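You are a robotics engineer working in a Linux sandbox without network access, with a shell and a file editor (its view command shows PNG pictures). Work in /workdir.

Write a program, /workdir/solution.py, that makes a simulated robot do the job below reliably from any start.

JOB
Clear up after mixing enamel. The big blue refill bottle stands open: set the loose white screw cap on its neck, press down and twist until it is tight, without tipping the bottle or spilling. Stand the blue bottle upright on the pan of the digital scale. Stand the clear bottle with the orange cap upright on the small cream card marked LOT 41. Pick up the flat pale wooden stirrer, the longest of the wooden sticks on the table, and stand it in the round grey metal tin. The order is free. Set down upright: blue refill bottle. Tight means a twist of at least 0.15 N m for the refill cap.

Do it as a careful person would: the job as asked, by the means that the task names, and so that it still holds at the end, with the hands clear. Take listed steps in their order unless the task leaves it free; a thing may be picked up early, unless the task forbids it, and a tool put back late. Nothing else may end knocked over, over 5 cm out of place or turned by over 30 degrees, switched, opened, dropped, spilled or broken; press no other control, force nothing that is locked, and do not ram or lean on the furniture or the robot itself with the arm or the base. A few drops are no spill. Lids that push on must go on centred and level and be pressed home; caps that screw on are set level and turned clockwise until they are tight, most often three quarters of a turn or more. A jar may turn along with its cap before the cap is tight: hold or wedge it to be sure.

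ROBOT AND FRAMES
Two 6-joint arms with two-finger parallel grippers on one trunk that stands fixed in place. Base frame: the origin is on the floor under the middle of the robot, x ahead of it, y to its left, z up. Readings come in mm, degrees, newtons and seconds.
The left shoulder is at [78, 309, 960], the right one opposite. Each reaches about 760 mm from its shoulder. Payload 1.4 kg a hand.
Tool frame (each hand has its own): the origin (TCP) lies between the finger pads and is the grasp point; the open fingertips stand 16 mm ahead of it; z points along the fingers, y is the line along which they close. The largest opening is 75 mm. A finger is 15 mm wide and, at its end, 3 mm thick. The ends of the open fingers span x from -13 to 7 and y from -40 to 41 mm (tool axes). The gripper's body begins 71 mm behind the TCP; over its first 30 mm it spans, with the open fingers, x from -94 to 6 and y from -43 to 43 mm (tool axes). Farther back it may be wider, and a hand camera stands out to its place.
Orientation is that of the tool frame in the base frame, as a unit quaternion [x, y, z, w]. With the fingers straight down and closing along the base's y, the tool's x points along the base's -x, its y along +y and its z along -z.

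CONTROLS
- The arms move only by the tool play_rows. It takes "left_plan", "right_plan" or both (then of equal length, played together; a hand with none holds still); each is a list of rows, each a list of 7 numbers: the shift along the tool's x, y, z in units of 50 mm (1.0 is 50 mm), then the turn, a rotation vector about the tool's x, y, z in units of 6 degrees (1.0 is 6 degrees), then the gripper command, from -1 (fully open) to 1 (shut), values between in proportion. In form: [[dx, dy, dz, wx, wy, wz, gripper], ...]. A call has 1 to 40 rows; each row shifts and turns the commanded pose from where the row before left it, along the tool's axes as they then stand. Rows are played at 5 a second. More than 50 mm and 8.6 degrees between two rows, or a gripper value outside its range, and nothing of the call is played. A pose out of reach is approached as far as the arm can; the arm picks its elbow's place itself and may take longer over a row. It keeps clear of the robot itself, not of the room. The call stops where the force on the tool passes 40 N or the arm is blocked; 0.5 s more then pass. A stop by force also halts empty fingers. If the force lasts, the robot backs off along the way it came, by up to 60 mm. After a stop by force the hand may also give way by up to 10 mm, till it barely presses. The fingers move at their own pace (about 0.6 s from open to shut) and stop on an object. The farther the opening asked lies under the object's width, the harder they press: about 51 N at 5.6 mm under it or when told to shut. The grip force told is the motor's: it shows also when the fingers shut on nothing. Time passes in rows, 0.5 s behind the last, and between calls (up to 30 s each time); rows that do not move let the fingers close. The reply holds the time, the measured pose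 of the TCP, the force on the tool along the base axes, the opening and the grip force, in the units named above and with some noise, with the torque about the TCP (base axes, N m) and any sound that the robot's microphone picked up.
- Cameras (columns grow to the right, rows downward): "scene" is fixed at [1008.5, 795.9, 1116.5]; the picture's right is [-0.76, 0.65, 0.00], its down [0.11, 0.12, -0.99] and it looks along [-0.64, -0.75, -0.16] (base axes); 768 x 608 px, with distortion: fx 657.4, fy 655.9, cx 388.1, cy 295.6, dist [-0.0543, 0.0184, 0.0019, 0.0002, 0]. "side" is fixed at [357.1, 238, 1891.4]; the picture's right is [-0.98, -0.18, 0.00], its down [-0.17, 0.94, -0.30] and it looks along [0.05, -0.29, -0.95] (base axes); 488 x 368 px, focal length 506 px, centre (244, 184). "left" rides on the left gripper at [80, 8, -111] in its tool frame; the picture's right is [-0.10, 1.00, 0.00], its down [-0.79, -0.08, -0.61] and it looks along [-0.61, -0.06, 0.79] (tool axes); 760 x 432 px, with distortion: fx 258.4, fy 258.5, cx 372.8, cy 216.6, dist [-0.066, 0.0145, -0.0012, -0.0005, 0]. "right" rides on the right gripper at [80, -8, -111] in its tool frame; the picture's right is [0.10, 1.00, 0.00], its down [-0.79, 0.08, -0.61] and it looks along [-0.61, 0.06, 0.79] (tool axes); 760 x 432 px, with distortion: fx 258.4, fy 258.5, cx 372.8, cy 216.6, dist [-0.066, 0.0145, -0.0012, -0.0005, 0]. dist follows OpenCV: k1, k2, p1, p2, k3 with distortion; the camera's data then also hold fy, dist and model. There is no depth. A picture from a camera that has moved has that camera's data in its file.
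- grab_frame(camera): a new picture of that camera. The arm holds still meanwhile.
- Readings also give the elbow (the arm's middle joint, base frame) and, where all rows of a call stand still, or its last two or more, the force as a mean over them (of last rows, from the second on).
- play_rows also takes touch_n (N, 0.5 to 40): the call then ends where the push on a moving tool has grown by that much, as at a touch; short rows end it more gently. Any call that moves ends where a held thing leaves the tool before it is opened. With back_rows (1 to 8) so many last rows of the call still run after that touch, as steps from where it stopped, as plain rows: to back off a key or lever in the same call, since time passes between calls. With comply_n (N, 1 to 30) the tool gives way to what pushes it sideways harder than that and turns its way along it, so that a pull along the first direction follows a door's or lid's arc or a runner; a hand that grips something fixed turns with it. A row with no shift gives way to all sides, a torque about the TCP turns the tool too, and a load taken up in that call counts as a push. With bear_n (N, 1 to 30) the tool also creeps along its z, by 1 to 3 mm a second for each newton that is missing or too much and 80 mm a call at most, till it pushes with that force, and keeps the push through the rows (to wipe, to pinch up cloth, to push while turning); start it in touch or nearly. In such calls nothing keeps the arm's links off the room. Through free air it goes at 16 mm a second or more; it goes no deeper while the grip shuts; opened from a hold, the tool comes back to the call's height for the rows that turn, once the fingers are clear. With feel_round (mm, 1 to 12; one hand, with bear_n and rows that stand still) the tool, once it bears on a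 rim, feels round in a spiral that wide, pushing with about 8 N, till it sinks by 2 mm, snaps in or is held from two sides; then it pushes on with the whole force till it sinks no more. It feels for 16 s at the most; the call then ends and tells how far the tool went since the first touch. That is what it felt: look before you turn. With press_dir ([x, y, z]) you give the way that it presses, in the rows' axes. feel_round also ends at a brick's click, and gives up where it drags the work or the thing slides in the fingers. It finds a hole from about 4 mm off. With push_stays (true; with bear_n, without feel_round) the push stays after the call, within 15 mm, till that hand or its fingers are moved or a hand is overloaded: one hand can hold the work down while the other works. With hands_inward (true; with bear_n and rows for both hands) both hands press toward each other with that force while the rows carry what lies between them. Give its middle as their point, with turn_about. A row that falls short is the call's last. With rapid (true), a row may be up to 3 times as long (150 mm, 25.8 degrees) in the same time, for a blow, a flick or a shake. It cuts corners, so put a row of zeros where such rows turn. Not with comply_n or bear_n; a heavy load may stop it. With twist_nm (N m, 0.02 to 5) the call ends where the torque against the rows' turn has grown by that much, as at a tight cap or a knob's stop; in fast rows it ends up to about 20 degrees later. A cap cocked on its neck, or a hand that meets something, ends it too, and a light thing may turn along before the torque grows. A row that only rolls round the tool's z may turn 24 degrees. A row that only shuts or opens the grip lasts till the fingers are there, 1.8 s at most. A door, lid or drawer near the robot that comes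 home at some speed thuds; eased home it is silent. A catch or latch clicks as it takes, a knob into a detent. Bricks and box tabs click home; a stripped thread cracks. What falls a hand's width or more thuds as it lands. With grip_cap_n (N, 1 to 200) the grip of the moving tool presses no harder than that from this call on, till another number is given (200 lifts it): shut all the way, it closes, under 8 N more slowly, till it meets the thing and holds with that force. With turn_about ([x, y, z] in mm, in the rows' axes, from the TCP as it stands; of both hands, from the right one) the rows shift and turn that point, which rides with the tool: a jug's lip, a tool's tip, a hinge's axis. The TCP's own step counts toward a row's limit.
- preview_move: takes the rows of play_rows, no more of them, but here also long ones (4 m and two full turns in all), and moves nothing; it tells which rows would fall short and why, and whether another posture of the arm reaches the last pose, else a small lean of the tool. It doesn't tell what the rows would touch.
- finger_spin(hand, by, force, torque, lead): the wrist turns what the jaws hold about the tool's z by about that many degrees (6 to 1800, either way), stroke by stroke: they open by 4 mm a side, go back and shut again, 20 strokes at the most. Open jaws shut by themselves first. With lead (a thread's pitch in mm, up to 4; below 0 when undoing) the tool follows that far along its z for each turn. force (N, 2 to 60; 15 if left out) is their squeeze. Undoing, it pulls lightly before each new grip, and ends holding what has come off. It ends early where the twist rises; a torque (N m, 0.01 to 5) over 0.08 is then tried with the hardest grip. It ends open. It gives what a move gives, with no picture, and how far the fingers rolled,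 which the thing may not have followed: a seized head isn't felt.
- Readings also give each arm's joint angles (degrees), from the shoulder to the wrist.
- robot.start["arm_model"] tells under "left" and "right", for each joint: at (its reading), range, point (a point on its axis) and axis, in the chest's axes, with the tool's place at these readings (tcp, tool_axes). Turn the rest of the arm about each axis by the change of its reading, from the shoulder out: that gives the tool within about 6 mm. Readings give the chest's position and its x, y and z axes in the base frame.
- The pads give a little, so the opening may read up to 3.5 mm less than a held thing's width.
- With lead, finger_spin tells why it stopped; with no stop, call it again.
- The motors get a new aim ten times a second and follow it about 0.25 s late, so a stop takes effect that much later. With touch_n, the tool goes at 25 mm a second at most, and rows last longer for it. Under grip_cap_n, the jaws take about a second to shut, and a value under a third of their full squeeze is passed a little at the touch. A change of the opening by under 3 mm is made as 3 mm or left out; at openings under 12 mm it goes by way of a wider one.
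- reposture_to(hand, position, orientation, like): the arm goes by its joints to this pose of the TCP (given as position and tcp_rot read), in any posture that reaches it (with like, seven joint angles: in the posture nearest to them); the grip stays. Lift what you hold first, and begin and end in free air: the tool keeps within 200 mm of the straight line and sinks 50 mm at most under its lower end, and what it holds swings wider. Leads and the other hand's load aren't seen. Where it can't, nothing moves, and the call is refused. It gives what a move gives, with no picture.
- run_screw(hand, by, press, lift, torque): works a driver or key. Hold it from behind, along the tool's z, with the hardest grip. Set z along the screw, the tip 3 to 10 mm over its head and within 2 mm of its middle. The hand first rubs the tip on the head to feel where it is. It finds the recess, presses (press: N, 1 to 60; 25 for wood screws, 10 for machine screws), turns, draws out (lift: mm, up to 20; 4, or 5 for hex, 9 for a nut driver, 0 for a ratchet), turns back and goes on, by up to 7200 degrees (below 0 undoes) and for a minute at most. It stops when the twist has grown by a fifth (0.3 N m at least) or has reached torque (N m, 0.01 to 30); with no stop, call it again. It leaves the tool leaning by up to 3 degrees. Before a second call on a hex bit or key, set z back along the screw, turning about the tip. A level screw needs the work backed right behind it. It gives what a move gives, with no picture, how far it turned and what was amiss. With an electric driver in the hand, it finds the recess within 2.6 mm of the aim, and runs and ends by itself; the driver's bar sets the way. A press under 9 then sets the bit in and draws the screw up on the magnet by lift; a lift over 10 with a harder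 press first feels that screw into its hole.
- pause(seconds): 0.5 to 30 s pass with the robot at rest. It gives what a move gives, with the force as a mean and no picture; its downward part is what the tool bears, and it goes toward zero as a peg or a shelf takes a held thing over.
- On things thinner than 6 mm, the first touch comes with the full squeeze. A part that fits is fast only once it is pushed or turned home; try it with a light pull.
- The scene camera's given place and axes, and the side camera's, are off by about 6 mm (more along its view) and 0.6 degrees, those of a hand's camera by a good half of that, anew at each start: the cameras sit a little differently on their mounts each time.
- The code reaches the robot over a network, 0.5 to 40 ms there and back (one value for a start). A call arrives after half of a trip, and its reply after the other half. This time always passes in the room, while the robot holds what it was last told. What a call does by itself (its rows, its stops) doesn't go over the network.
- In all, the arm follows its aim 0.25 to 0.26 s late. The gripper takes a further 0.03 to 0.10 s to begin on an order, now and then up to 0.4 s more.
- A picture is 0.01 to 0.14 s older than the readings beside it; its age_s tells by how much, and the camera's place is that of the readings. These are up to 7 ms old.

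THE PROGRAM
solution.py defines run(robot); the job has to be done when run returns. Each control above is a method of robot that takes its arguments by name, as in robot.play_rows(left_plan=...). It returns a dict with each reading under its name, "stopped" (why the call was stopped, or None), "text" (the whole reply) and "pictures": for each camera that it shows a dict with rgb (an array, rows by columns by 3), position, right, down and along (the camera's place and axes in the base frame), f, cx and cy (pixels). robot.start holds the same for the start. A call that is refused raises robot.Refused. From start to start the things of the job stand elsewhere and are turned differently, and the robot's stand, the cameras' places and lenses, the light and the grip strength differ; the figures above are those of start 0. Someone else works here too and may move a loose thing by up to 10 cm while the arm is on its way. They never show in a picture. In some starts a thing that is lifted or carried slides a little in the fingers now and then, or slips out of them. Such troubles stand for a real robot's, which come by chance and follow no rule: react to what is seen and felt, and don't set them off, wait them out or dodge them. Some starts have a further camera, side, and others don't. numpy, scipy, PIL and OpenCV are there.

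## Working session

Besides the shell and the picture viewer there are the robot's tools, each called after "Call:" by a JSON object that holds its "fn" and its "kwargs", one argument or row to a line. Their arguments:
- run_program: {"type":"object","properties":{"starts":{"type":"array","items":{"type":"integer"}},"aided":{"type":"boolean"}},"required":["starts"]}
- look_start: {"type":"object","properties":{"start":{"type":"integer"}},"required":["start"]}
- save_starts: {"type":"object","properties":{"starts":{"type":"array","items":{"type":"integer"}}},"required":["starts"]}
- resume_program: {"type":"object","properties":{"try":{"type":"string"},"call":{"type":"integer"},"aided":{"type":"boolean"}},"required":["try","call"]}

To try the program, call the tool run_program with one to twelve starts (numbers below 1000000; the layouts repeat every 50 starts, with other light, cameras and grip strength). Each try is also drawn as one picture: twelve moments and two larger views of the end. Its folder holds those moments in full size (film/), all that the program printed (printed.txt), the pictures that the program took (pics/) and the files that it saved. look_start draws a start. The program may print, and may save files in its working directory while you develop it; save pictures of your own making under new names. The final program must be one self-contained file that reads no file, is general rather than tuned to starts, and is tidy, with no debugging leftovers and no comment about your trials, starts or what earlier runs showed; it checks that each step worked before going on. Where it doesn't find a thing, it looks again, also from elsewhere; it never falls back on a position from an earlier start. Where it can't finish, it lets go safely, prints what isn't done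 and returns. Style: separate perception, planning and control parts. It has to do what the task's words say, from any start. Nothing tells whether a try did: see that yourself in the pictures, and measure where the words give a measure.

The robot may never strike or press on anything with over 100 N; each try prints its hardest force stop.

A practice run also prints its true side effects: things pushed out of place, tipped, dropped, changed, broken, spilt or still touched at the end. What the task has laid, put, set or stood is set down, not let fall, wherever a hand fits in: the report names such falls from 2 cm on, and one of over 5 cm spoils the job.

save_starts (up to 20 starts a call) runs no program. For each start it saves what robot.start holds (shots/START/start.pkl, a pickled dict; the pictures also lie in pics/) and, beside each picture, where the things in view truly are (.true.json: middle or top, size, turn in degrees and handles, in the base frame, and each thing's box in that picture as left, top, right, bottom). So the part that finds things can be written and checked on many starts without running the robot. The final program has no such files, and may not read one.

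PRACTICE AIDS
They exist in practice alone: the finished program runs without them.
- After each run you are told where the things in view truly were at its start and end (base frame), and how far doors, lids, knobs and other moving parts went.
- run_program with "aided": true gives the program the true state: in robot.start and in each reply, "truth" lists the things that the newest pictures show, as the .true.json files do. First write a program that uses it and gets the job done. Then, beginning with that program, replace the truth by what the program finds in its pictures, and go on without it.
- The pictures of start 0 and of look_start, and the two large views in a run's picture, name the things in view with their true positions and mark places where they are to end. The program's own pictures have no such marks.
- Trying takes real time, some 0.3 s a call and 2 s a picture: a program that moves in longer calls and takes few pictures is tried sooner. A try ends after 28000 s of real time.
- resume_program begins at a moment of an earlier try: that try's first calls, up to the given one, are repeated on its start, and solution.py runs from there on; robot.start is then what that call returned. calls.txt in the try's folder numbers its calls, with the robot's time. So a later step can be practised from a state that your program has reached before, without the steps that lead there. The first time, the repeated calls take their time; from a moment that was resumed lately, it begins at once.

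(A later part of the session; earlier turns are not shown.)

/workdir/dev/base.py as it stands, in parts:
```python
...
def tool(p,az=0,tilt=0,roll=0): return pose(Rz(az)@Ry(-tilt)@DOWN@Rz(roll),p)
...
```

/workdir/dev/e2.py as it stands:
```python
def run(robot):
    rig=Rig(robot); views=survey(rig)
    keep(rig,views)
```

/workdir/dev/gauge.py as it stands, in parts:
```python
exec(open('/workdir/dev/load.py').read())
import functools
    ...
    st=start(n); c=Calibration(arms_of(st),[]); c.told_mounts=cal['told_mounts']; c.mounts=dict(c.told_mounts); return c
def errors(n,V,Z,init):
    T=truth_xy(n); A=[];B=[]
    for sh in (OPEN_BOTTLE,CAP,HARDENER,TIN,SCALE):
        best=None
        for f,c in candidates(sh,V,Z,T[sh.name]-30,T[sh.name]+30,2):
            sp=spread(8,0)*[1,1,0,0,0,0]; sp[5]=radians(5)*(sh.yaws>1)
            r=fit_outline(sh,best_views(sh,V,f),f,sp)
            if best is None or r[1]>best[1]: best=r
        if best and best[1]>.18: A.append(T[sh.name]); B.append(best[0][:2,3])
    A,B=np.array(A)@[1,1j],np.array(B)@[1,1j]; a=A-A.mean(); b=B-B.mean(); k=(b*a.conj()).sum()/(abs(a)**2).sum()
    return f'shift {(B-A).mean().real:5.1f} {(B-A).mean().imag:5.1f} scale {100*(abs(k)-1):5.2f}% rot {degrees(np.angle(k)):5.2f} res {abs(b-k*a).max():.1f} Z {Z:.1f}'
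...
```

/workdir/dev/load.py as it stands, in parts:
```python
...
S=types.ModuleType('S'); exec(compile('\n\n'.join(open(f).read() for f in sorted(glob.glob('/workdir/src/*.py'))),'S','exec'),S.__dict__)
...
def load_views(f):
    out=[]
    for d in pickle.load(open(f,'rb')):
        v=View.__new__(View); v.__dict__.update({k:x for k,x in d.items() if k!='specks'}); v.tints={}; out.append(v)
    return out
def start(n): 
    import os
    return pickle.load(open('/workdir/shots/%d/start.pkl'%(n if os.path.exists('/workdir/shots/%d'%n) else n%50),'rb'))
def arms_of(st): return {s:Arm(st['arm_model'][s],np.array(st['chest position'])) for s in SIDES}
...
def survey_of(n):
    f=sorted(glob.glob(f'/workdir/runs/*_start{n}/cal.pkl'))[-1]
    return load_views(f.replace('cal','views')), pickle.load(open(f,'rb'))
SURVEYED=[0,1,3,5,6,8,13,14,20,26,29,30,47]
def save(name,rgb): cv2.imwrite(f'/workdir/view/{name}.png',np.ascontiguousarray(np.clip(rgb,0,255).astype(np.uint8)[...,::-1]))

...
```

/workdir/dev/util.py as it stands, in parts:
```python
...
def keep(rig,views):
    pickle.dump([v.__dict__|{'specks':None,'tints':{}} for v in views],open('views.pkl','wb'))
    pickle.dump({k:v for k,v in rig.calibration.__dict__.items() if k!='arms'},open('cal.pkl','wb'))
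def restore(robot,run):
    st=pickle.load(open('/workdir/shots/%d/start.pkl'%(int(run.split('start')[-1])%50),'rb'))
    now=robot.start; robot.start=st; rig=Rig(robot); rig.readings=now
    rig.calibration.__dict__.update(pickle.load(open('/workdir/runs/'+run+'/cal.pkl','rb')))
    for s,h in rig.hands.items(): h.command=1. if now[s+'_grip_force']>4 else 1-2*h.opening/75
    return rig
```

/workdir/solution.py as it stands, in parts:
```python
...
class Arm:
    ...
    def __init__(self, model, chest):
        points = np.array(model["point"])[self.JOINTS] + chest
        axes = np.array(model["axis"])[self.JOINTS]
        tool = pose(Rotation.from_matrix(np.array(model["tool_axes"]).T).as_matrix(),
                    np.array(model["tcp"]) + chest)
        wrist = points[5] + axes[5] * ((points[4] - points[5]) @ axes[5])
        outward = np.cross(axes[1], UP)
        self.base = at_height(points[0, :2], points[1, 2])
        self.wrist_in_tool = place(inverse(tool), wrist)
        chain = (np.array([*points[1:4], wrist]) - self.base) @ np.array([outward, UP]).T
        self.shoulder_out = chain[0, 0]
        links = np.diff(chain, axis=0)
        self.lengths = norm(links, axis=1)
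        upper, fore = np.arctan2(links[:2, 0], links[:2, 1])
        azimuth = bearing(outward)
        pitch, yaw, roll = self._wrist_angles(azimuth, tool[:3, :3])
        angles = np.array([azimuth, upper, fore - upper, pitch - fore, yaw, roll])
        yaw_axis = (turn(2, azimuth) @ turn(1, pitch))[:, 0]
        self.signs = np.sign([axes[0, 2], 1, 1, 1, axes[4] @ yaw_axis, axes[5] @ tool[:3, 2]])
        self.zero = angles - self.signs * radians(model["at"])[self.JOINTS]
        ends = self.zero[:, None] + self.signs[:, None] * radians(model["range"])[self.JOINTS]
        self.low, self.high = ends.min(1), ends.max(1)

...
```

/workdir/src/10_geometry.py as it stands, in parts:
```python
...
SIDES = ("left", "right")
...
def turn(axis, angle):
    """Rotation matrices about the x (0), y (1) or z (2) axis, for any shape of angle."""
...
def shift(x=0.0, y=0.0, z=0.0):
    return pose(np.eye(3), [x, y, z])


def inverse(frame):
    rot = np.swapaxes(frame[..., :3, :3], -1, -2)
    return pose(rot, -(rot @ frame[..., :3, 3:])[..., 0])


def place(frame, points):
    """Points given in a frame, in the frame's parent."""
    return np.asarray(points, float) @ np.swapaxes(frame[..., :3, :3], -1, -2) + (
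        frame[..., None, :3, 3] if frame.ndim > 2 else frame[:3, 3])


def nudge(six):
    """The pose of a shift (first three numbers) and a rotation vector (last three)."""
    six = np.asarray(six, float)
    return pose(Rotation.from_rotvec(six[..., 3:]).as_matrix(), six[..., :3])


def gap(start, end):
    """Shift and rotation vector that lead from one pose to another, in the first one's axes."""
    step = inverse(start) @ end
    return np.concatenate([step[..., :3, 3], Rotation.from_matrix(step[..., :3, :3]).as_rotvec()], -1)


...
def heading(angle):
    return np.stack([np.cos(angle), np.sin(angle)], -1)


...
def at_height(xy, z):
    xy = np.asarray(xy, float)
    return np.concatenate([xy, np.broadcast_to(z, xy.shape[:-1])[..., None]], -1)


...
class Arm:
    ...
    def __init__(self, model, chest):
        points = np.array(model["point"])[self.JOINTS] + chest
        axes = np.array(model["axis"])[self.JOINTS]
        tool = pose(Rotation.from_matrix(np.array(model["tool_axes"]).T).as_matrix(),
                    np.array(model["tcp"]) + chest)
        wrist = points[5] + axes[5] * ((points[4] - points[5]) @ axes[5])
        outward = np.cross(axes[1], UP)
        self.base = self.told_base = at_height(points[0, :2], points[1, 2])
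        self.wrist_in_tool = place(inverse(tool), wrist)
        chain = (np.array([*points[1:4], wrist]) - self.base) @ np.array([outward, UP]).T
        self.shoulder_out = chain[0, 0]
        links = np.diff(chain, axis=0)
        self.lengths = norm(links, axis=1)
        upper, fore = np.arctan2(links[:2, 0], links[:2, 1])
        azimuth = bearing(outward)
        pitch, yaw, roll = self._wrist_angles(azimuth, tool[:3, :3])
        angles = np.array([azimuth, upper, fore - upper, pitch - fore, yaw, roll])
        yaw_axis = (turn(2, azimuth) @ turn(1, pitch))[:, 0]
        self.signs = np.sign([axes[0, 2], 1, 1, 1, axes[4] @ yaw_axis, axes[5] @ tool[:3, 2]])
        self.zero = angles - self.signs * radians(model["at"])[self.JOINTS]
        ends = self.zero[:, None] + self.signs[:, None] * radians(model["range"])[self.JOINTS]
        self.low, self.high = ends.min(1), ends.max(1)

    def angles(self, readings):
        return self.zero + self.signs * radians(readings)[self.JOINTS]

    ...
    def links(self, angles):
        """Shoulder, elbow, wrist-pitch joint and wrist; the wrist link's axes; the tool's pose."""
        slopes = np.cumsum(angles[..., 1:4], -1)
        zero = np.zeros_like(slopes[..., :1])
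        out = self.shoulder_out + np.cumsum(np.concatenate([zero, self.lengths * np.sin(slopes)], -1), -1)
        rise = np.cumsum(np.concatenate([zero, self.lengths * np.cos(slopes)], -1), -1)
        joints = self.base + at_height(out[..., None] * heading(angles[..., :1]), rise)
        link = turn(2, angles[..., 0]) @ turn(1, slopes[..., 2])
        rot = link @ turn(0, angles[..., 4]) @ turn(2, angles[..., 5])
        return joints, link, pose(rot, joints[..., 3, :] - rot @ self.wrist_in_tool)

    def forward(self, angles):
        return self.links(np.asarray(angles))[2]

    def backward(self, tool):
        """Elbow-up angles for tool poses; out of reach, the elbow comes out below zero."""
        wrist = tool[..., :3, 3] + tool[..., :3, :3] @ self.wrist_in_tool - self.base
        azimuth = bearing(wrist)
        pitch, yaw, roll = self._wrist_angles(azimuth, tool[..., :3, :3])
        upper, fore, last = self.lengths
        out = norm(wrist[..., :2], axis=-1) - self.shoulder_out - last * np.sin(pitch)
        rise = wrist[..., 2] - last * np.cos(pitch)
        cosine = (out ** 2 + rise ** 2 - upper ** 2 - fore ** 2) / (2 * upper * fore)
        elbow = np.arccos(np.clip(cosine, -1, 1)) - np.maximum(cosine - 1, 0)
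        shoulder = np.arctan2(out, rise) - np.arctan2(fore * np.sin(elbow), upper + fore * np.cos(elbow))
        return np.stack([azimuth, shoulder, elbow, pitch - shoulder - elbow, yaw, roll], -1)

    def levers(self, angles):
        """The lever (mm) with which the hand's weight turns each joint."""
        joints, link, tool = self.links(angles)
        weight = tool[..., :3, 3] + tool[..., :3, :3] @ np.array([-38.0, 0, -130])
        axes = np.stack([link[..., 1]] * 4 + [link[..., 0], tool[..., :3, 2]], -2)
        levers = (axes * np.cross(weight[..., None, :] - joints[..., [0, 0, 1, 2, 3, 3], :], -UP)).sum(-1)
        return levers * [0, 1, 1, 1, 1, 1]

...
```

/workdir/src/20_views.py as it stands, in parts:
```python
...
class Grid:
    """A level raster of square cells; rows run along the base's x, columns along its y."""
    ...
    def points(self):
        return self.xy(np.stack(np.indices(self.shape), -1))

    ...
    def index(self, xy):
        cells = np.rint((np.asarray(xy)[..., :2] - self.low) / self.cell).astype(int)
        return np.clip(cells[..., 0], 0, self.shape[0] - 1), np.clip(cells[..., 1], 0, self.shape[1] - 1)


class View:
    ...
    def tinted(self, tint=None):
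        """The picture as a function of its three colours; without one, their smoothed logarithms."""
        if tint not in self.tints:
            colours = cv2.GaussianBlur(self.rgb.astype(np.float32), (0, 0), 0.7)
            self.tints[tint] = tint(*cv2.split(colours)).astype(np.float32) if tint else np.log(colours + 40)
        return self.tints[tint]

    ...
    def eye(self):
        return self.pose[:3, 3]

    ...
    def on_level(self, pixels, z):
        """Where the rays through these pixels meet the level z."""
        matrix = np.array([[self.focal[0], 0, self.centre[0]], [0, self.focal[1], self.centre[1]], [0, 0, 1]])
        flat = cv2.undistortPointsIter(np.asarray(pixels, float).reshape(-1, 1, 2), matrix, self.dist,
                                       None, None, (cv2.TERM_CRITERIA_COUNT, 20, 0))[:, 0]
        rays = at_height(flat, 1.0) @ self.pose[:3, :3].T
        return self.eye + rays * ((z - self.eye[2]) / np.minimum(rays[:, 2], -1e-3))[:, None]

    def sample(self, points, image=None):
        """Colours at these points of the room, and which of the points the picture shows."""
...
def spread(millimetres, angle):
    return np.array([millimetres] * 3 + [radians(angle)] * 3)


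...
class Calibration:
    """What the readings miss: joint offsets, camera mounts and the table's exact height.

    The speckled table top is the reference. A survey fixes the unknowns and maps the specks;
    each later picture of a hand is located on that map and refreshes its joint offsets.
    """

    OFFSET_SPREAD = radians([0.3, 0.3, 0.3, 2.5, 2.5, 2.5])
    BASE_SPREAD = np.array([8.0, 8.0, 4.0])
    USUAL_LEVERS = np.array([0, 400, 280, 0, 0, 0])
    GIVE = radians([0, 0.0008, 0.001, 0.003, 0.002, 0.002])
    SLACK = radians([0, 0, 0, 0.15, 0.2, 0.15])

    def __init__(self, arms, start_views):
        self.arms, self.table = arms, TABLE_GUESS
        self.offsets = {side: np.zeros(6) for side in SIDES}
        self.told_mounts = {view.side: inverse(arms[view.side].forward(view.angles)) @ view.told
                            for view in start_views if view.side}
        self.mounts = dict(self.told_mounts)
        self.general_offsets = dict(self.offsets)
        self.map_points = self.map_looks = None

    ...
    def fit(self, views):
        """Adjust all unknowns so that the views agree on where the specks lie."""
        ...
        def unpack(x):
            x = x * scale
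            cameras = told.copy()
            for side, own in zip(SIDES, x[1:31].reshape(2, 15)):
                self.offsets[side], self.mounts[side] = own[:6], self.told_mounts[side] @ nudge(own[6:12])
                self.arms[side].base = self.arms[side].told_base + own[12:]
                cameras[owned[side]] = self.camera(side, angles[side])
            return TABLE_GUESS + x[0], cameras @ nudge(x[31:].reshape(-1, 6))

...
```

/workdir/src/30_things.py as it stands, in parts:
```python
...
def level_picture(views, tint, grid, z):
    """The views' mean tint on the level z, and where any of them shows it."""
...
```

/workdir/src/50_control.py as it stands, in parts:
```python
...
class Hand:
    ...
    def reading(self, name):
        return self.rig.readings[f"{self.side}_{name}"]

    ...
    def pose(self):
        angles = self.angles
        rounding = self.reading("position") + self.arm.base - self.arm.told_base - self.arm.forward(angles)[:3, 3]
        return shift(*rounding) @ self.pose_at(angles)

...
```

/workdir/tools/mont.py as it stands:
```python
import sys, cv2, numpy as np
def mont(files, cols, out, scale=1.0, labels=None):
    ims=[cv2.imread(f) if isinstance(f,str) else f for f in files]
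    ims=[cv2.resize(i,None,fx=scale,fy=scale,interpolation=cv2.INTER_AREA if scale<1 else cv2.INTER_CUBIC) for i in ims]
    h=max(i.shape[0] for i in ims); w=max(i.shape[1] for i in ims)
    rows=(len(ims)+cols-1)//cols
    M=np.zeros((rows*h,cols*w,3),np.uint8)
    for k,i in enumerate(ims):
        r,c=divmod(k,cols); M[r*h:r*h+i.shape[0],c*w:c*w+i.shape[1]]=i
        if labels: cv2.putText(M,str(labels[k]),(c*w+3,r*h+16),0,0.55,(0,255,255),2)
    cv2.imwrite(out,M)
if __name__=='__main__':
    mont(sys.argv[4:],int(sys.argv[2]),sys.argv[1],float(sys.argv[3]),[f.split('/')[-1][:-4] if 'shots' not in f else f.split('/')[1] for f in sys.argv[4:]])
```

```bash
cd /workdir; sed -i 's/OFFSET_SPREAD = radians(\[0.3, 0.3, 0.3,/OFFSET_SPREAD = radians([0.4, 0.3, 0.3,/; s/BASE_SPREAD = np.array(\[8.0, 8.0, 4.0\])/BASE_SPREAD = np.array([7.0, 7.0, 3.0])/' src/20_views.py
cat > dev/refit.py <<'E'
exec(open('/workdir/dev/load.py').read())
os.makedirs('/workdir/cache',exist_ok=True)
for n in map(int,sys.argv[1:]):
    f=sorted(glob.glob(f'/workdir/runs/*_start{n}/cal.pkl'))[-1]
    V,cal=load_views(f.replace('cal','views')), pickle.load(open(f,'rb'))
    st=start(n); c=Calibration(arms_of(st),[]); c.told_mounts=cal['told_mounts']; c.mounts=dict(c.told_mounts); c.fit(V)
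    d={k:v for k,v in c.__dict__.items() if k!='arms'}; d['bases']={s:c.arms[s].base for s in SIDES}
    pickle.dump([v.__dict__|{'specks':None,'tints':{}} for v in V],open(f'/workdir/cache/views{n}.pkl','wb')); pickle.dump(d,open(f'/workdir/cache/cal{n}.pkl','wb'))
    print(n,np.array(c.cost),(c.x[31:].reshape(-1,6)**2).sum(1).round().astype(int))
    if n==30: print(c.x[31:].reshape(-1,6))
E
python3 - <<'E'
s=open('/workdir/dev/load.py').read()
s=s.replace('''    f=sorted(glob.glob(f'/workdir/runs/*_start{n}/cal.pkl'))[-1]
''','''    f=f'/workdir/cache/cal{n}.pkl'
    if not os.path.exists(f): f=sorted(glob.glob(f'/workdir/runs/*_start{n}/cal.pkl'))[-1]
''')
open('/workdir/dev/load.py','w').write(s)
s=open('/workdir/dev/util.py').read()
s=s.replace("if k!='arms'},open","if k!='arms'}|{'bases':{s:h.arm.base for s,h in rig.hands.items()}},open")
s=s.replace("    for s,h in rig.hands.items(): h.command","    for s,h in rig.hands.items(): h.arm.base=rig.calibration.bases[s]\n    for s,h in rig.hands.items(): h.command")
s=s.replace("open('/workdir/runs/'+run+'/cal.pkl','rb')","open('/workdir/cache/cal%s.pkl'%run.split('start')[-1] if run[:3] in('008','010') else '/workdir/runs/'+run+'/cal.pkl','rb')")
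open('/workdir/dev/util.py','w').write(s)
E
export OMP_NUM_THREADS=1; (python3 dev/refit.py 0 1 3 5 6 8 13 > /tmp/g1 & python3 dev/refit.py 14 20 26 29 30 47 > /tmp/g2; wait); cat /tmp/g1 /tmp/g2 | tr -s ' '
```

```text
0 [380.4 115.8 20.3] [25 7 5 5 3 9 34 8 2 1 3 1 2 5 3 2]
1 [501.1 88.1 19. ] [23 13 2 5 2 10 18 5 2 0 0 1 2 3 1 2]
3 [359.6 106. 9. ] [15 9 4 3 1 11 34 8 4 2 2 3 2 6 1 1]
5 [360.2 78.2 23.1] [15 4 3 2 1 6 14 10 5 2 1 1 4 8 1 3]
6 [418.8 123.8 18.4] [30 11 6 7 2 15 26 7 3 1 3 3 2 5 0 2]
8 [324. 93.5 16.2] [23 6 3 9 1 8 21 7 1 1 1 0 2 5 4 1]
13 [367.8 77.6 14.3] [15 4 2 3 3 4 16 7 4 2 2 2 3 6 3 1]
14 [433.2 139.6 15.6] [24 6 1 5 2 15 18 19 10 3 2 3 10 20 2 0]
20 [570.4 70.6 14.6] [ 8 2 2 1 1 2 1 15 6 4 3 4 6 9 6 2]
26 [513.7 132.8 14.3] [17 7 2 6 2 5 16 23 10 3 6 3 8 22 1 2]
29 [536.4 178.9 9.8] [47 22 4 9 3 21 37 11 4 1 5 3 3 7 1 3]
30 [455.4 312.8 18.4] [41 21 9 12 3 27 88 39 16 4 4 8 12 26 2 1]
[[-0.2 -1.3 -1.1 3.8 4.7 1.4]
 [-0.5 -0.8 0. -1.3 0.6 4.3]
 [-0.1 -0.2 0. -1.3 1.9 2.1]
 [-0.3 1.6 0.7 -2.2 1.2 1.5]
 [ 0.1 0.7 -0.2 -1. 1. 0.3]
 [-0.8 0.5 -0.2 1.8 -3.5 -3.2]
 [ 1.2 -1.1 0.7 0.5 -6.5 -6.4]
 [-0.1 0.7 -0.2 -1.8 5.2 2.9]
 [-0.1 0.7 -1.3 0.3 2.2 3. ]
 [ 0.7 0.4 0.2 -1.5 -0.7 0.5]
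 [ 0.2 0.8 -0.1 -1.2 -1. -1.2]
 [-0.2 -0.3 1.4 -0.4 -2.1 -1.3]
 [-0. -0.3 -0.7 -0.6 -0.7 -3.2]
 [-0.2 -1.2 0.9 4.4 -2.1 -0.5]
 [ 0.6 0.3 -0.6 0. -0.6 0.7]
 [-0.3 -0.5 0.9 0. 0.1 0.2]]
47 [386.3 125.3 14. ] [17 11 5 5 3 14 32 12 5 2 2 1 4 9 2 1]
```

```bash
cd /workdir; cat > /tmp/a.py <<'E'
exec(open('/workdir/dev/load.py').read())
np.set_printoptions(precision=2)
# implied joint errors per view, against lever and last direction of motion
for n in (30,29,26,0):
    V,cal=survey_of(n); A=arms_of(start(n))
    for s in SIDES[:(2 if n==30 else 1)]:
        A[s].base=cal['bases'][s]; prev=A[s].angles(start(n)[s+'_joint angles'])
        for v in V:
            if v.side!=s: continue
            f=lambda e: np.r_[gap(A[s].forward(v.angles+e)@cal['mounts'][s],v.pose)/spread(.5,.05),(e-cal['offsets'][s])[:3]/radians(.05)]
            e=least_squares(f,cal['offsets'][s]).x
            print(n,s,degrees(e-cal['offsets'][s])[3:],'lever',A[s].levers(v.angles)[3:].round(),'q',degrees(v.angles[3:]).round(),'dir',np.sign(v.angles-prev)[3:]); prev=v.angles
E
python3 /tmp/a.py
```

```text
30 left [-0.21 -0.79 -0.26] lever [-10.   3.   0.] q [97.  0. 33.] dir [-1.  1. -1.]
30 left [ 0.3  -0.6   0.38] lever [59. -2.  1.] q [ 67.   1. -18.] dir [-1.  1. -1.]
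30 left [ 0.03 -0.53  0.03] lever [-4. -4.  0.] q [ 89.   0. -45.] dir [ 1. -1. -1.]
30 left [-0.07 -0.01  0.  ] lever [41.  3. -1.] q [72. -1. 27.] dir [-1. -1.  1.]
30 left [-0.35 -0.14 -0.05] lever [-16.   0.  -0.] q [100.  -0.   0.] dir [ 1.  1. -1.]
30 left [ 0.08  0.68 -0.03] lever [14. -3.  1.] q [ 86.   1. -26.] dir [-1.  1. -1.]
30 left [ 0.25  1.29 -0.02] lever [-6.  1.  0.] q [101.   0.  17.] dir [ 1. -1.  1.]
30 right [ 0.   -0.95 -0.17] lever [-6. -2.  0.] q [100.   0. -17.] dir [ 0.  1. -1.]
30 right [ 0.09 -0.44  0.09] lever [13.  3. -1.] q [86. -1. 25.] dir [-1. -1.  1.]
30 right [-0.42  0.01  0.14] lever [-15.   0.   0.] q [100.   0.   1.] dir [ 1.  1. -1.]
30 right [0.07 0.02 0.01] lever [41. -3.  1.] q [ 72.   1. -27.] dir [-1.  1. -1.]
30 right [-0.02  0.43  0.04] lever [-4.  4.  0.] q [90.  0. 44.] dir [ 1. -1.  1.]
30 right [ 0.38  0.47 -0.28] lever [60.  2. -1.] q [66. -1. 19.] dir [-1. -1. -1.]
30 right [-0.06  0.55  0.13] lever [-10.  -3.  -0.] q [ 97.  -0. -32.] dir [ 1.  1. -1.]
29 left [-0.1  -0.73 -0.26] lever [-11.   3.   0.] q [97.  0. 31.] dir [-1.  1.  1.]
29 left [ 0.39 -0.55  0.41] lever [58. -2.  1.] q [ 67.   1. -18.] dir [-1.  1. -1.]
29 left [ 0.   -0.35 -0.01] lever [-4. -4.  0.] q [ 90.   0. -45.] dir [ 1. -1. -1.]
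29 left [-0.08  0.07  0.01] lever [41.  3. -1.] q [72. -1. 26.] dir [-1. -1.  1.]
29 left [-0.36 -0.09  0.01] lever [-14.   0.  -0.] q [99. -0.  1.] dir [ 1.  1. -1.]
29 left [ 0.06  0.55 -0.1 ] lever [13. -3.  0.] q [ 86.   1. -26.] dir [-1.  1. -1.]
29 left [ 0.05  0.89 -0.04] lever [-5.  1.  0.] q [100.   1.  17.] dir [ 1. -1.  1.]
26 left [-0.18 -0.35 -0.24] lever [-12.   3.   0.] q [98.  0. 31.] dir [-1. -1.  1.]
26 left [ 0.35 -0.33  0.25] lever [59. -2.  1.] q [ 66.   1. -18.] dir [-1.  1. -1.]
26 left [ 0.   -0.29 -0.  ] lever [-4. -5.  0.] q [ 89.   0. -45.] dir [ 1. -1. -1.]
26 left [ 0.05  0.09 -0.05] lever [41.  3. -1.] q [73. -2. 26.] dir [-1. -1.  1.]
26 left [-0.37 -0.07  0.04] lever [-15.   0.  -0.] q [99. -0.  1.] dir [ 1.  1. -1.]
26 left [ 0.18  0.23 -0.02] lever [12. -3.  0.] q [ 87.   1. -26.] dir [-1.  1. -1.]
26 left [-0.02  0.59  0.02] lever [-5.  1.  0.] q [100.   1.  17.] dir [1. 0. 1.]
0 left [-0.15 -0.55 -0.2 ] lever [-11.   3.   0.] q [97.  0. 31.] dir [-1.  1.  1.]
0 left [ 0.3  -0.25  0.23] lever [57. -2.  1.] q [ 67.   1. -18.] dir [-1.  1. -1.]
0 left [-0.01 -0.4   0.05] lever [-3. -5.  0.] q [ 89.   1. -45.] dir [ 1. -1. -1.]
0 left [ 0.02  0.03 -0.06] lever [42.  3. -1.] q [72. -1. 26.] dir [-1. -1.  1.]
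0 left [-0.46 -0.05  0.02] lever [-15.   1.  -0.] q [100.  -1.   1.] dir [ 1.  1. -1.]
0 left [ 0.16  0.35 -0.  ] lever [13. -3.  0.] q [ 86.   1. -27.] dir [-1.  1. -1.]
0 left [ 0.19  0.73 -0.  ] lever [-5.  2.  0.] q [100.   0.  17.] dir [ 1. -1.  1.]
```

```bash
cd /workdir; python3 - <<'E'
s=open('/workdir/src/10_geometry.py').read()
s=s.replace("        self.base = self.told_base = at_height(points[0, :2], points[1, 2])\n","        self.base = at_height(points[0, :2], points[1, 2])\n        self.stand = shift(*self.base)\n")
s=s.replace('''        joints = self.base + at_height(out[..., None] * heading(angles[..., :1]), rise)
        link = turn(2, angles[..., 0]) @ turn(1, slopes[..., 2])
''','''        joints = place(self.stand, at_height(out[..., None] * heading(angles[..., :1]), rise))
        link = self.stand[:3, :3] @ turn(2, angles[..., 0]) @ turn(1, slopes[..., 2])
''')
s=s.replace('''        wrist = tool[..., :3, 3] + tool[..., :3, :3] @ self.wrist_in_tool - self.base
''','''        tool = inverse(self.stand) @ tool
        wrist = tool[..., :3, 3] + tool[..., :3, :3] @ self.wrist_in_tool
''')
open('/workdir/src/10_geometry.py','w').write(s)
s=open('/workdir/src/20_views.py').read()
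s=s.replace("x[1:31].reshape(2, 15)","x[1:37].reshape(2, 18)").replace("x[31:]","x[37:]").replace("x[:31]","x[:37]")
s=s.replace("self.arms[side].base = self.arms[side].told_base + own[12:]","self.arms[side].stand = shift(*self.arms[side].base) @ nudge(own[12:])")
s=s.replace("BASE_SPREAD = np.array([7.0, 7.0, 3.0])","BASE_SPREAD = np.array([7.0, 7.0, 4.0, *radians([0.5, 0.8, 0.01])])")
open('/workdir/src/20_views.py','w').write(s)
s=open('/workdir/src/50_control.py').read()
s=s.replace('''self.reading("position") + self.arm.base - self.arm.told_base - self.arm.forward(angles)[:3, 3]
''','''place(self.arm.stand, self.reading("position") - self.arm.base) - self.arm.forward(angles)[:3, 3]
''')
open('/workdir/src/50_control.py','w').write(s)
for f in ('dev/util.py','dev/refit.py'):
    s=open(f).read()
    s=s.replace("{s:h.arm.base for","{s:h.arm.stand for").replace("h.arm.base=rig","h.arm.stand=rig").replace("{s:c.arms[s].base for","{s:c.arms[s].stand for").replace("x[31:]","x[37:]").replace("    if n==30: print(c.x[37:].reshape(-1,6))\n","    print('   ',errors(n,V,c.table,None),*[str(degrees(c.offsets[s][:3]))+str(gap(shift(*c.arms[s].base),c.arms[s].stand)[:5]/spread(1,1)[:5]) for s in SIDES])\n")
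    if 'refit' in f:
        g=open('dev/gauge.py').read(); s=s.replace("for n in map",g[g.index('def errors'):g.index('for n in map')]+"for n in map")
    open(f,'w').write(s)
E
export OMP_NUM_THREADS=1; (python3 dev/refit.py 0 1 3 5 6 8 13 > /tmp/g1 & python3 dev/refit.py 14 20 26 29 30 47 > /tmp/g2; wait); cat /tmp/g1 /tmp/g2 | tr -s ' '
```

```text
0 [355.9 24.6 25.4] [4 2 1 1 2 1 2 2 1 2 1 0 1 1 3 2]
 shift 2.4 5.3 scale -0.45% rot 0.34 res 0.8 Z 761.2 [-0.6 0.5 0.1][ 2.1 -4.3 -2.4 -0.1 -1. ] [ 0.2 0.1 -0. ][-4.9 5.3 -1.2 -0. -0.5]
1 [483.2 19.3 22.5] [4 1 0 2 1 0 1 3 1 0 0 0 1 1 1 2]
 shift -3.0 1.6 scale -0.34% rot 0.23 res 1.6 Z 761.8 [0.4 0.4 0.2][11.3 -2.4 -4. 0.4 -0.8] [-0.1 -0. 0. ][-6.4 -3.4 -0.7 -0. -0.3]
3 [341.2 14.8 15.5] [2 1 1 1 1 1 1 1 1 1 1 2 1 0 1 1]
 shift -5.2 0.7 scale 0.06% rot 0.22 res 0.7 Z 762.0 [-0. 0.4 0.2][ 5.8 -1.5 -3. -0. -1. ] [-0.1 0.2 -0. ][ 1.9 -1. -0.8 -0.1 -0.5]
5 [349.2 22.3 26.2] [5 1 1 1 1 1 1 2 1 1 1 0 1 1 1 3]
 shift -6.0 -0.7 scale -0.15% rot -0.08 res 1.0 Z 760.7 [-0.5 0.4 0.1][ 6.1 -2. -2. -0.2 -0.6] [ 0.6 0.1 -0. ][ 3.1 -0.1 -3.4 0. -0.6]
6 [406.1 29.8 20.4] [6 2 3 3 0 0 2 3 1 1 1 2 1 1 1 2]
 shift 8.6 -1.4 scale -0.20% rot -0.04 res 0.8 Z 761.4 [0.1 0.4 0. ][-3.9 -1.4 -0.3 0.3 -1. ] [-0.4 -0.1 0. ][ 3.6 0.4 -2.6 -0. -0.5]
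8 [310.1 22.1 20. ] [4 1 1 3 1 1 1 3 1 0 0 1 0 1 5 1]
 shift -2.0 -0.4 scale 0.11% rot -0.04 res 1.0 Z 760.6 [-0.2 0.3 0.1][-2.7 0.4 -2.2 0.1 -0.9] [0.4 0.2 0.1][ 7.7 4.6 -2.4 0.2 -0.4]
13 [358.6 21.3 18.1] [3 1 1 2 2 1 1 2 0 1 1 1 1 1 3 1]
 shift -5.8 -2.9 scale 0.08% rot 0.05 res 0.5 Z 760.4 [-0.5 0.3 0.1][ 0.3 -1.7 -1.8 -0.1 -0.7] [-0.3 0. 0.1][12.9 -3. -4.1 -0.3 -0.2]
14 [409.5 21.4 18.5] [7 1 2 1 1 1 1 1 1 1 1 1 2 1 1 0]
 shift 1.4 0.3 scale -0.32% rot -0.13 res 1.0 Z 761.2 [0.4 0.4 0.1][-3.3 3.6 -0.8 0.1 -0.9] [-0.1 0.2 0.1][-0.4 1.5 -3.3 0. -1. ]
20 [557.6 28.6 17.6] [5 2 2 0 0 1 1 1 1 2 1 2 3 1 5 1]
 shift -4.3 -1.5 scale -0.06% rot -0.12 res 0.7 Z 760.8 [-0.2 -0.1 0.1][ 1. -1.6 -1.3 0.1 -0.3] [0.4 0.2 0. ][ 8.9 -1.9 -4.2 0. -0.7]
26 [488.3 21.1 20.1] [4 1 1 3 1 1 1 1 1 2 1 2 1 1 1 1]
 shift -3.4 0.9 scale -0.29% rot 0.25 res 1.0 Z 761.4 [0.3 0.3 0.1][-2.3 -1.3 -1.5 0.1 -0.7] [-0.7 0.4 0.1][ 0.3 -4.2 -2.6 -0.1 -1. ]
29 [495.3 21.3 19. ] [2 3 1 2 1 1 0 2 1 1 2 1 0 0 2 1]
 shift 3.5 -2.2 scale -0.09% rot -0.05 res 0.8 Z 762.0 [-0. 0.6 0.1][ 1.3 -3.6 -2.5 0.2 -1.4] [-0. 0.1 -0. ][-3.1 -1.6 -0.7 -0.1 -0.7]
30 [390.7 24.8 31.5] [3 2 1 2 1 1 3 2 1 1 0 2 1 0 2 3]
 shift 2.5 0.6 scale -0.40% rot 0.01 res 0.6 Z 763.6 [0. 0.8 0.1][-7.3 0.8 -1.3 -0. -1.7] [-0.6 0.4 0.1][ 9.5 3. -2.9 -0.2 -1.1]
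47 [364.9 23.4 19. ] [5 1 2 2 1 1 3 2 0 1 0 0 1 1 2 1]
 shift 0.6 0.6 scale 0.05% rot 0.08 res 1.2 Z 761.9 [0. 0.4 0.1][12.6 -2.8 -2.2 0.1 -1. ] [0.2 0.2 0. ][-3.3 0.9 -1. 0. -0.7]
```

```bash
cd /workdir; sed -i 's/radians(\[0.5, 0.8, 0.01\])/radians([0.4, 1.5, 0.01])/; s/OFFSET_SPREAD = radians(\[0.4, 0.3, 0.3,/OFFSET_SPREAD = radians([0.4, 0.6, 0.3,/' src/20_views.py
cat > src/35_bench.py <<'E'
def bare_table(views, grid, level):
    """For each view, the cells where its specks match those of another view: bare table."""
    points, specks = at_height(grid.points(), level), []
    for view in views:
        grey, shown = view.sample(points, view.tinted(creaminess))
        shown &= norm(points[..., :2] - view.eye[:2], axis=-1) < 2.3 * (view.eye[2] - level)
        detail = np.clip(cv2.GaussianBlur(grey, (0, 0), 0.8) - cv2.GaussianBlur(grey, (0, 0), 2.2), -0.05, 0.05)
        specks.append(detail / np.sqrt(cv2.blur(detail ** 2, (5, 5)) + 2e-5) * shown)
    bare = np.zeros((len(views),) + grid.shape, np.uint8)
    for a, first in enumerate(views):
        for b, second in enumerate(views[:a]):
            if norm(first.eye - second.eye) > 40:
                alike = (cv2.blur(specks[a] * specks[b], (7, 7)) > 0.5).astype(np.uint8)
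                alike = cv2.morphologyEx(alike, cv2.MORPH_OPEN, np.ones((5, 5), np.uint8))
                bare[a] |= alike
                bare[b] |= alike
    return bare


def clutter_heights(views, bare, fine, grid, level):
    """How tall something may be on each cell, given that no sight line to bare table is blocked."""
    heights, xy = np.full(grid.shape, UNSEEN_HEIGHT), grid.points()
    for view, seen in zip(views, bare):
        for z in np.arange(0.0, UNSEEN_HEIGHT, 3.0):
            behind = view.eye[:2] + (xy - view.eye[:2]) * (view.eye[2] - level) / (view.eye[2] - level - z)
            heights[(heights > z) & (seen[fine.index(behind)] > 0)] = z
    return heights

UNSEEN_HEIGHT = 150.0
E
cat > /tmp/a.py <<'E'
exec(open('/workdir/dev/load.py').read())
out=[]
for n in map(int,sys.argv[1:]):
    V,cal=survey_of(n); Z=cal['table']; t=time.time()
    fine=Grid([-100,-900],[1000,800],2.0); g=Grid([-100,-900],[1000,800],6.0)
    H=[v for v in V if v.side or v.eye[2]>1500]
    bare=bare_table(H,fine,Z); t1=time.time(); h=clutter_heights(H,bare,fine,g,Z); print(t1-t,time.time()-t1)
    im=np.dstack([level_picture(V,f,fine,Z)[0] for f in (lambda r,g,b:r,lambda r,g,b:g,lambda r,g,b:b)])
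    im[...,1]+=50*bare.any(0)
    hh=cv2.applyColorMap((cv2.resize(h,fine.shape[::-1],interpolation=cv2.INTER_NEAREST)*1.7).astype(np.uint8),cv2.COLORMAP_JET)[...,::-1]
    out.append(np.hstack([im[::-1,::-1][20:-60,60:],hh[::-1,::-1][20:-60,60:]]))
save('a',np.vstack(out))
E
python3 /tmp/a.py 13 8 1
```

```text
1.2177186012268066 0.8550684452056885
0.88944411277771 0.8756349086761475
0.8881504535675049 0.845334529876709
```

View /workdir/view/a.png

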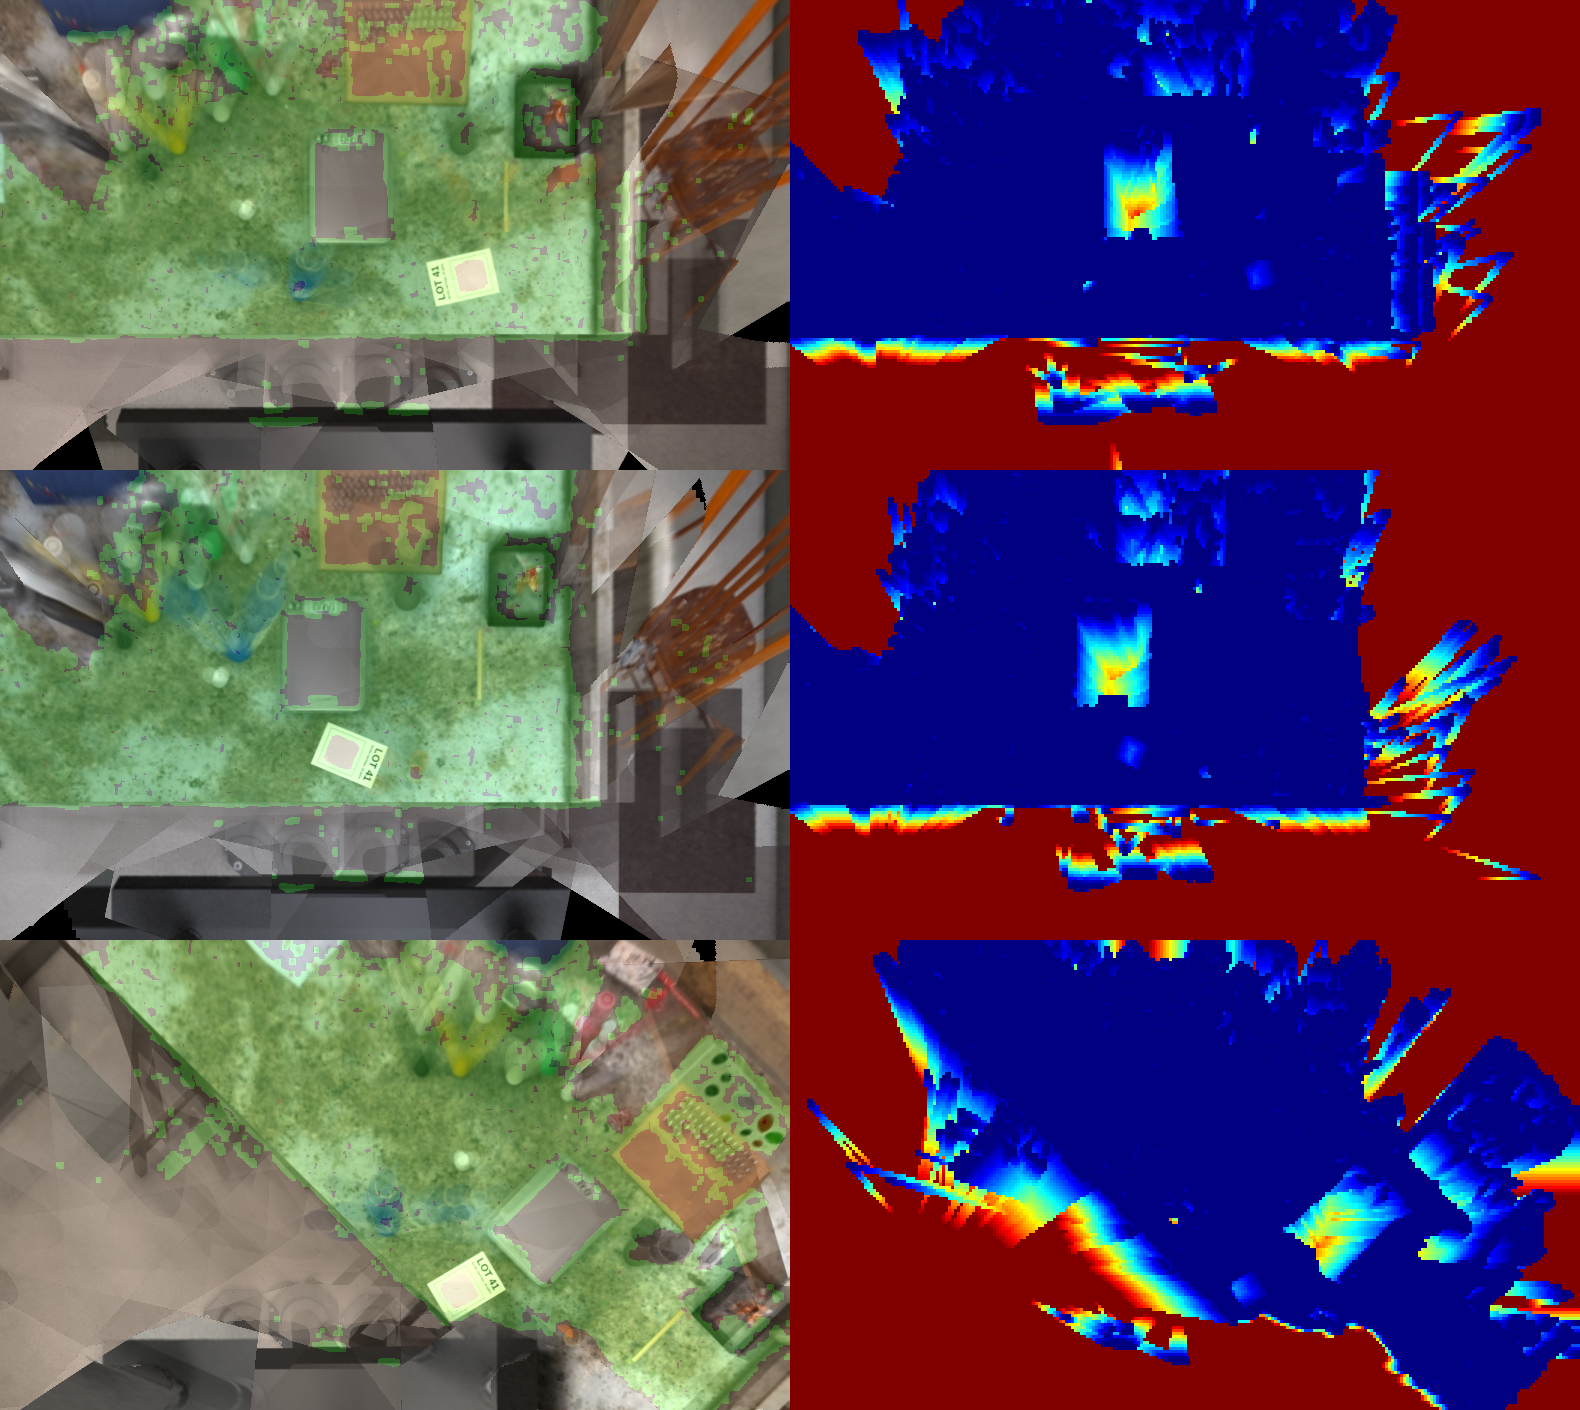

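```bash
cd /workdir; cat > src/35_bench.py <<'E'
def bare_table(views, grid, level):
    """For each view, the cells where its specks match those of another view: bare table."""
    points, shades, slopes = at_height(grid.points(), level), [], []
    for view in views:
        shade, shown = view.sample(points, view.tinted(creaminess))
        shown &= norm(points[..., :2] - view.eye[:2], axis=-1) < 2.6 * (view.eye[2] - level)
        down, across = np.gradient(cv2.GaussianBlur(shade, (0, 0), 0.7))
        slope = (down + 1j * across).astype(np.complex64)
        slopes.append(slope / (np.abs(slope) + 0.003) * shown)
    bare = np.zeros((len(views),) + grid.shape, np.uint8)
    for a, first in enumerate(views):
        for b, second in enumerate(views[:a]):
            if norm(first.eye - second.eye) > 40:
                alike = cv2.blur((slopes[a] * slopes[b].conj()).real, (9, 9))
                both = slopes[a] * slopes[b]
                one_way = np.hypot(cv2.blur(both.real, (9, 9)), cv2.blur(both.imag, (9, 9)))
                alike = ((alike - 0.6 * one_way) > THR).astype(np.uint8)
                alike = cv2.morphologyEx(alike, cv2.MORPH_OPEN, np.ones((5, 5), np.uint8))
                bare[a] |= alike
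                bare[b] |= alike
    return bare


def clutter_heights(views, bare, fine, grid, level):
    """How tall something may be on each cell, given that no sight line to bare table is blocked."""
    heights, xy = np.full(grid.shape, UNSEEN_HEIGHT), grid.points()
    for view, seen in zip(views, bare):
        for z in np.arange(0.0, UNSEEN_HEIGHT, 3.0):
            behind = view.eye[:2] + (xy - view.eye[:2]) * (view.eye[2] - level) / (view.eye[2] - level - z)
            heights[(heights > z) & (seen[fine.index(behind)] > 0)] = z
    return heights

UNSEEN_HEIGHT = 150.0
THR=0.33
E
sed -i 's/\[20:-60,60:\]/[20:-110,60:]/g' /tmp/a.py; python3 /tmp/a.py 13 8 1
```

```text
1.5844826698303223 0.8412313461303711
1.8371782302856445 0.8266024589538574
1.3627192974090576 0.8330082893371582
```

View /workdir/view/a.png

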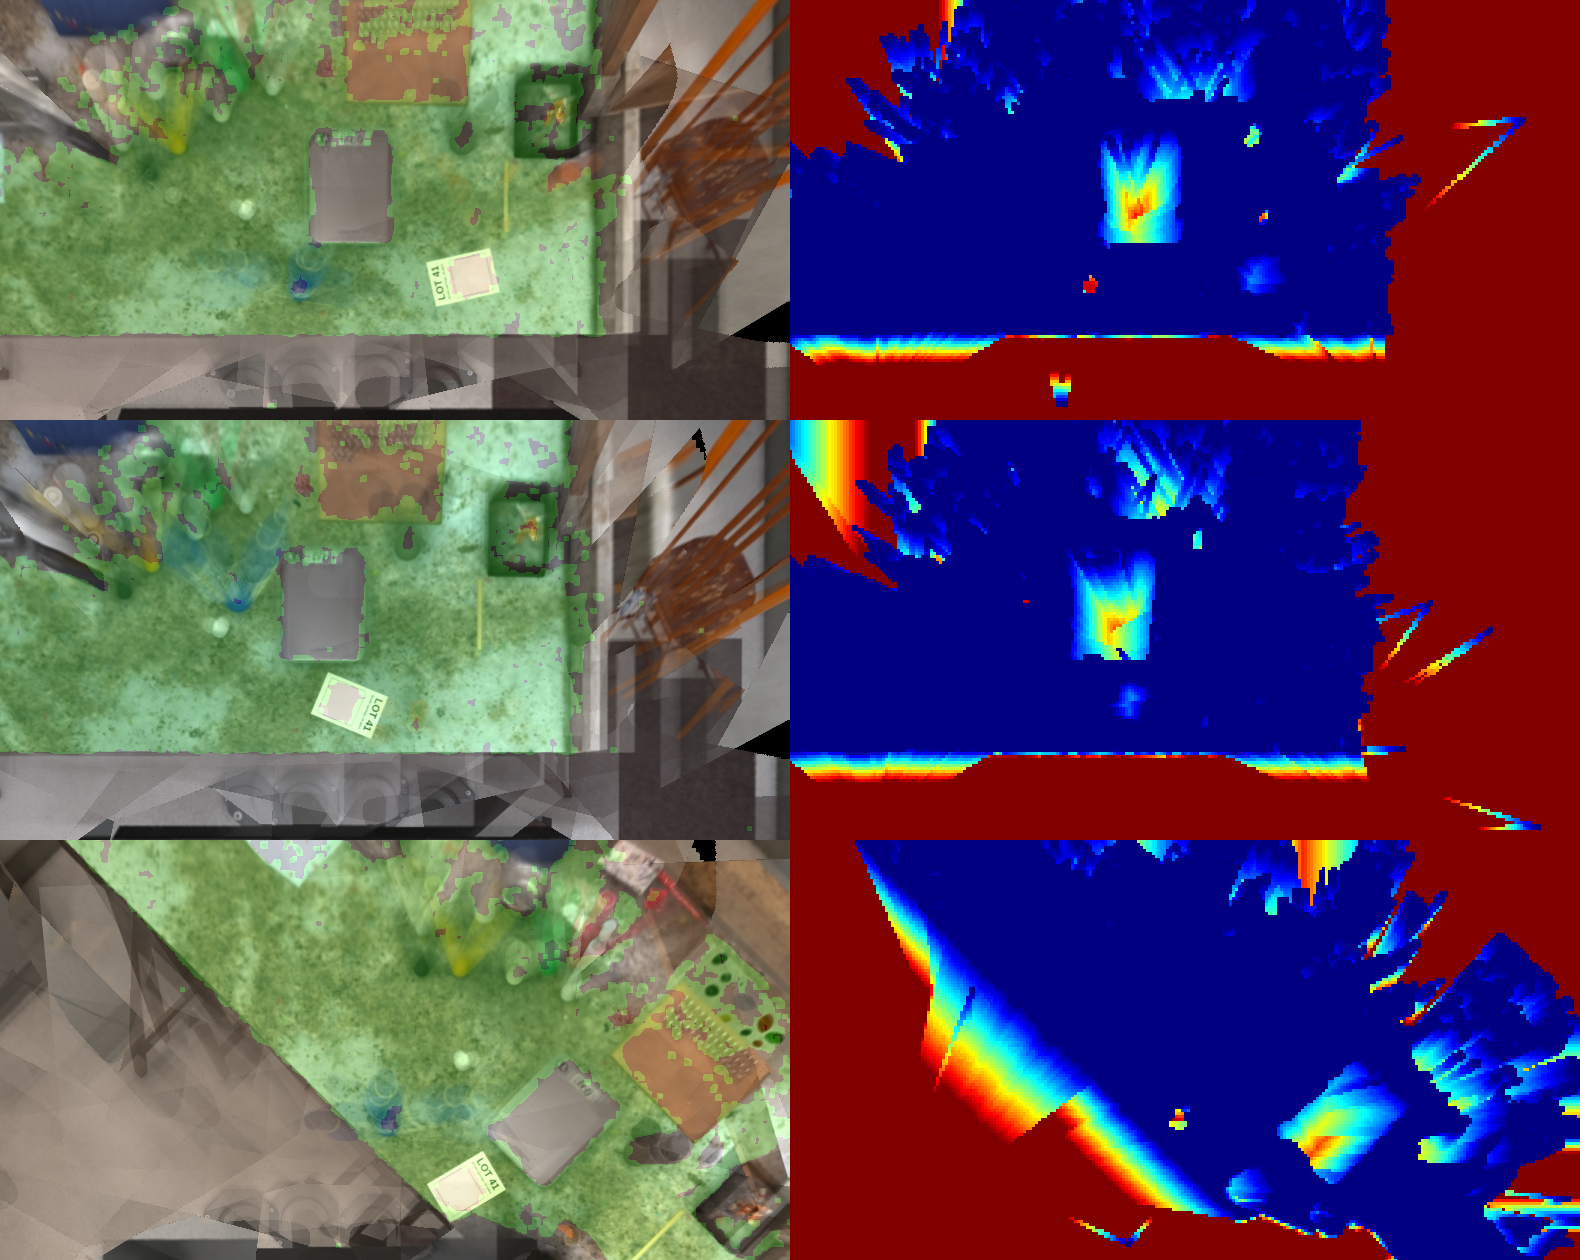

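```bash
cd /workdir; cat > /tmp/b.py <<'E'
exec(open('/workdir/dev/load.py').read())
V,cal=survey_of(8); Z=cal['table']
fine=Grid([-100,-900],[1000,800],2.0)
H=[v for v in V if v.side or v.eye[2]>1500]
out=[]
for thr in (0.33,0.5):
    S.THR=thr; bare=bare_table(H,fine,Z); col=[]
    for k in (3,10):
        v=H[k]; px=np.stack(np.indices((432,760))[::-1],-1).reshape(-1,2)
        m=bare[k][fine.index(v.on_level(px,Z))].reshape(432,760)
        im=v.rgb.astype(float); im[...,1]+=60*m; col.append(im)
    out.append(np.vstack(col))
save('a',np.hstack(out))
E
python3 /tmp/b.py
```

```text
(no output)
```

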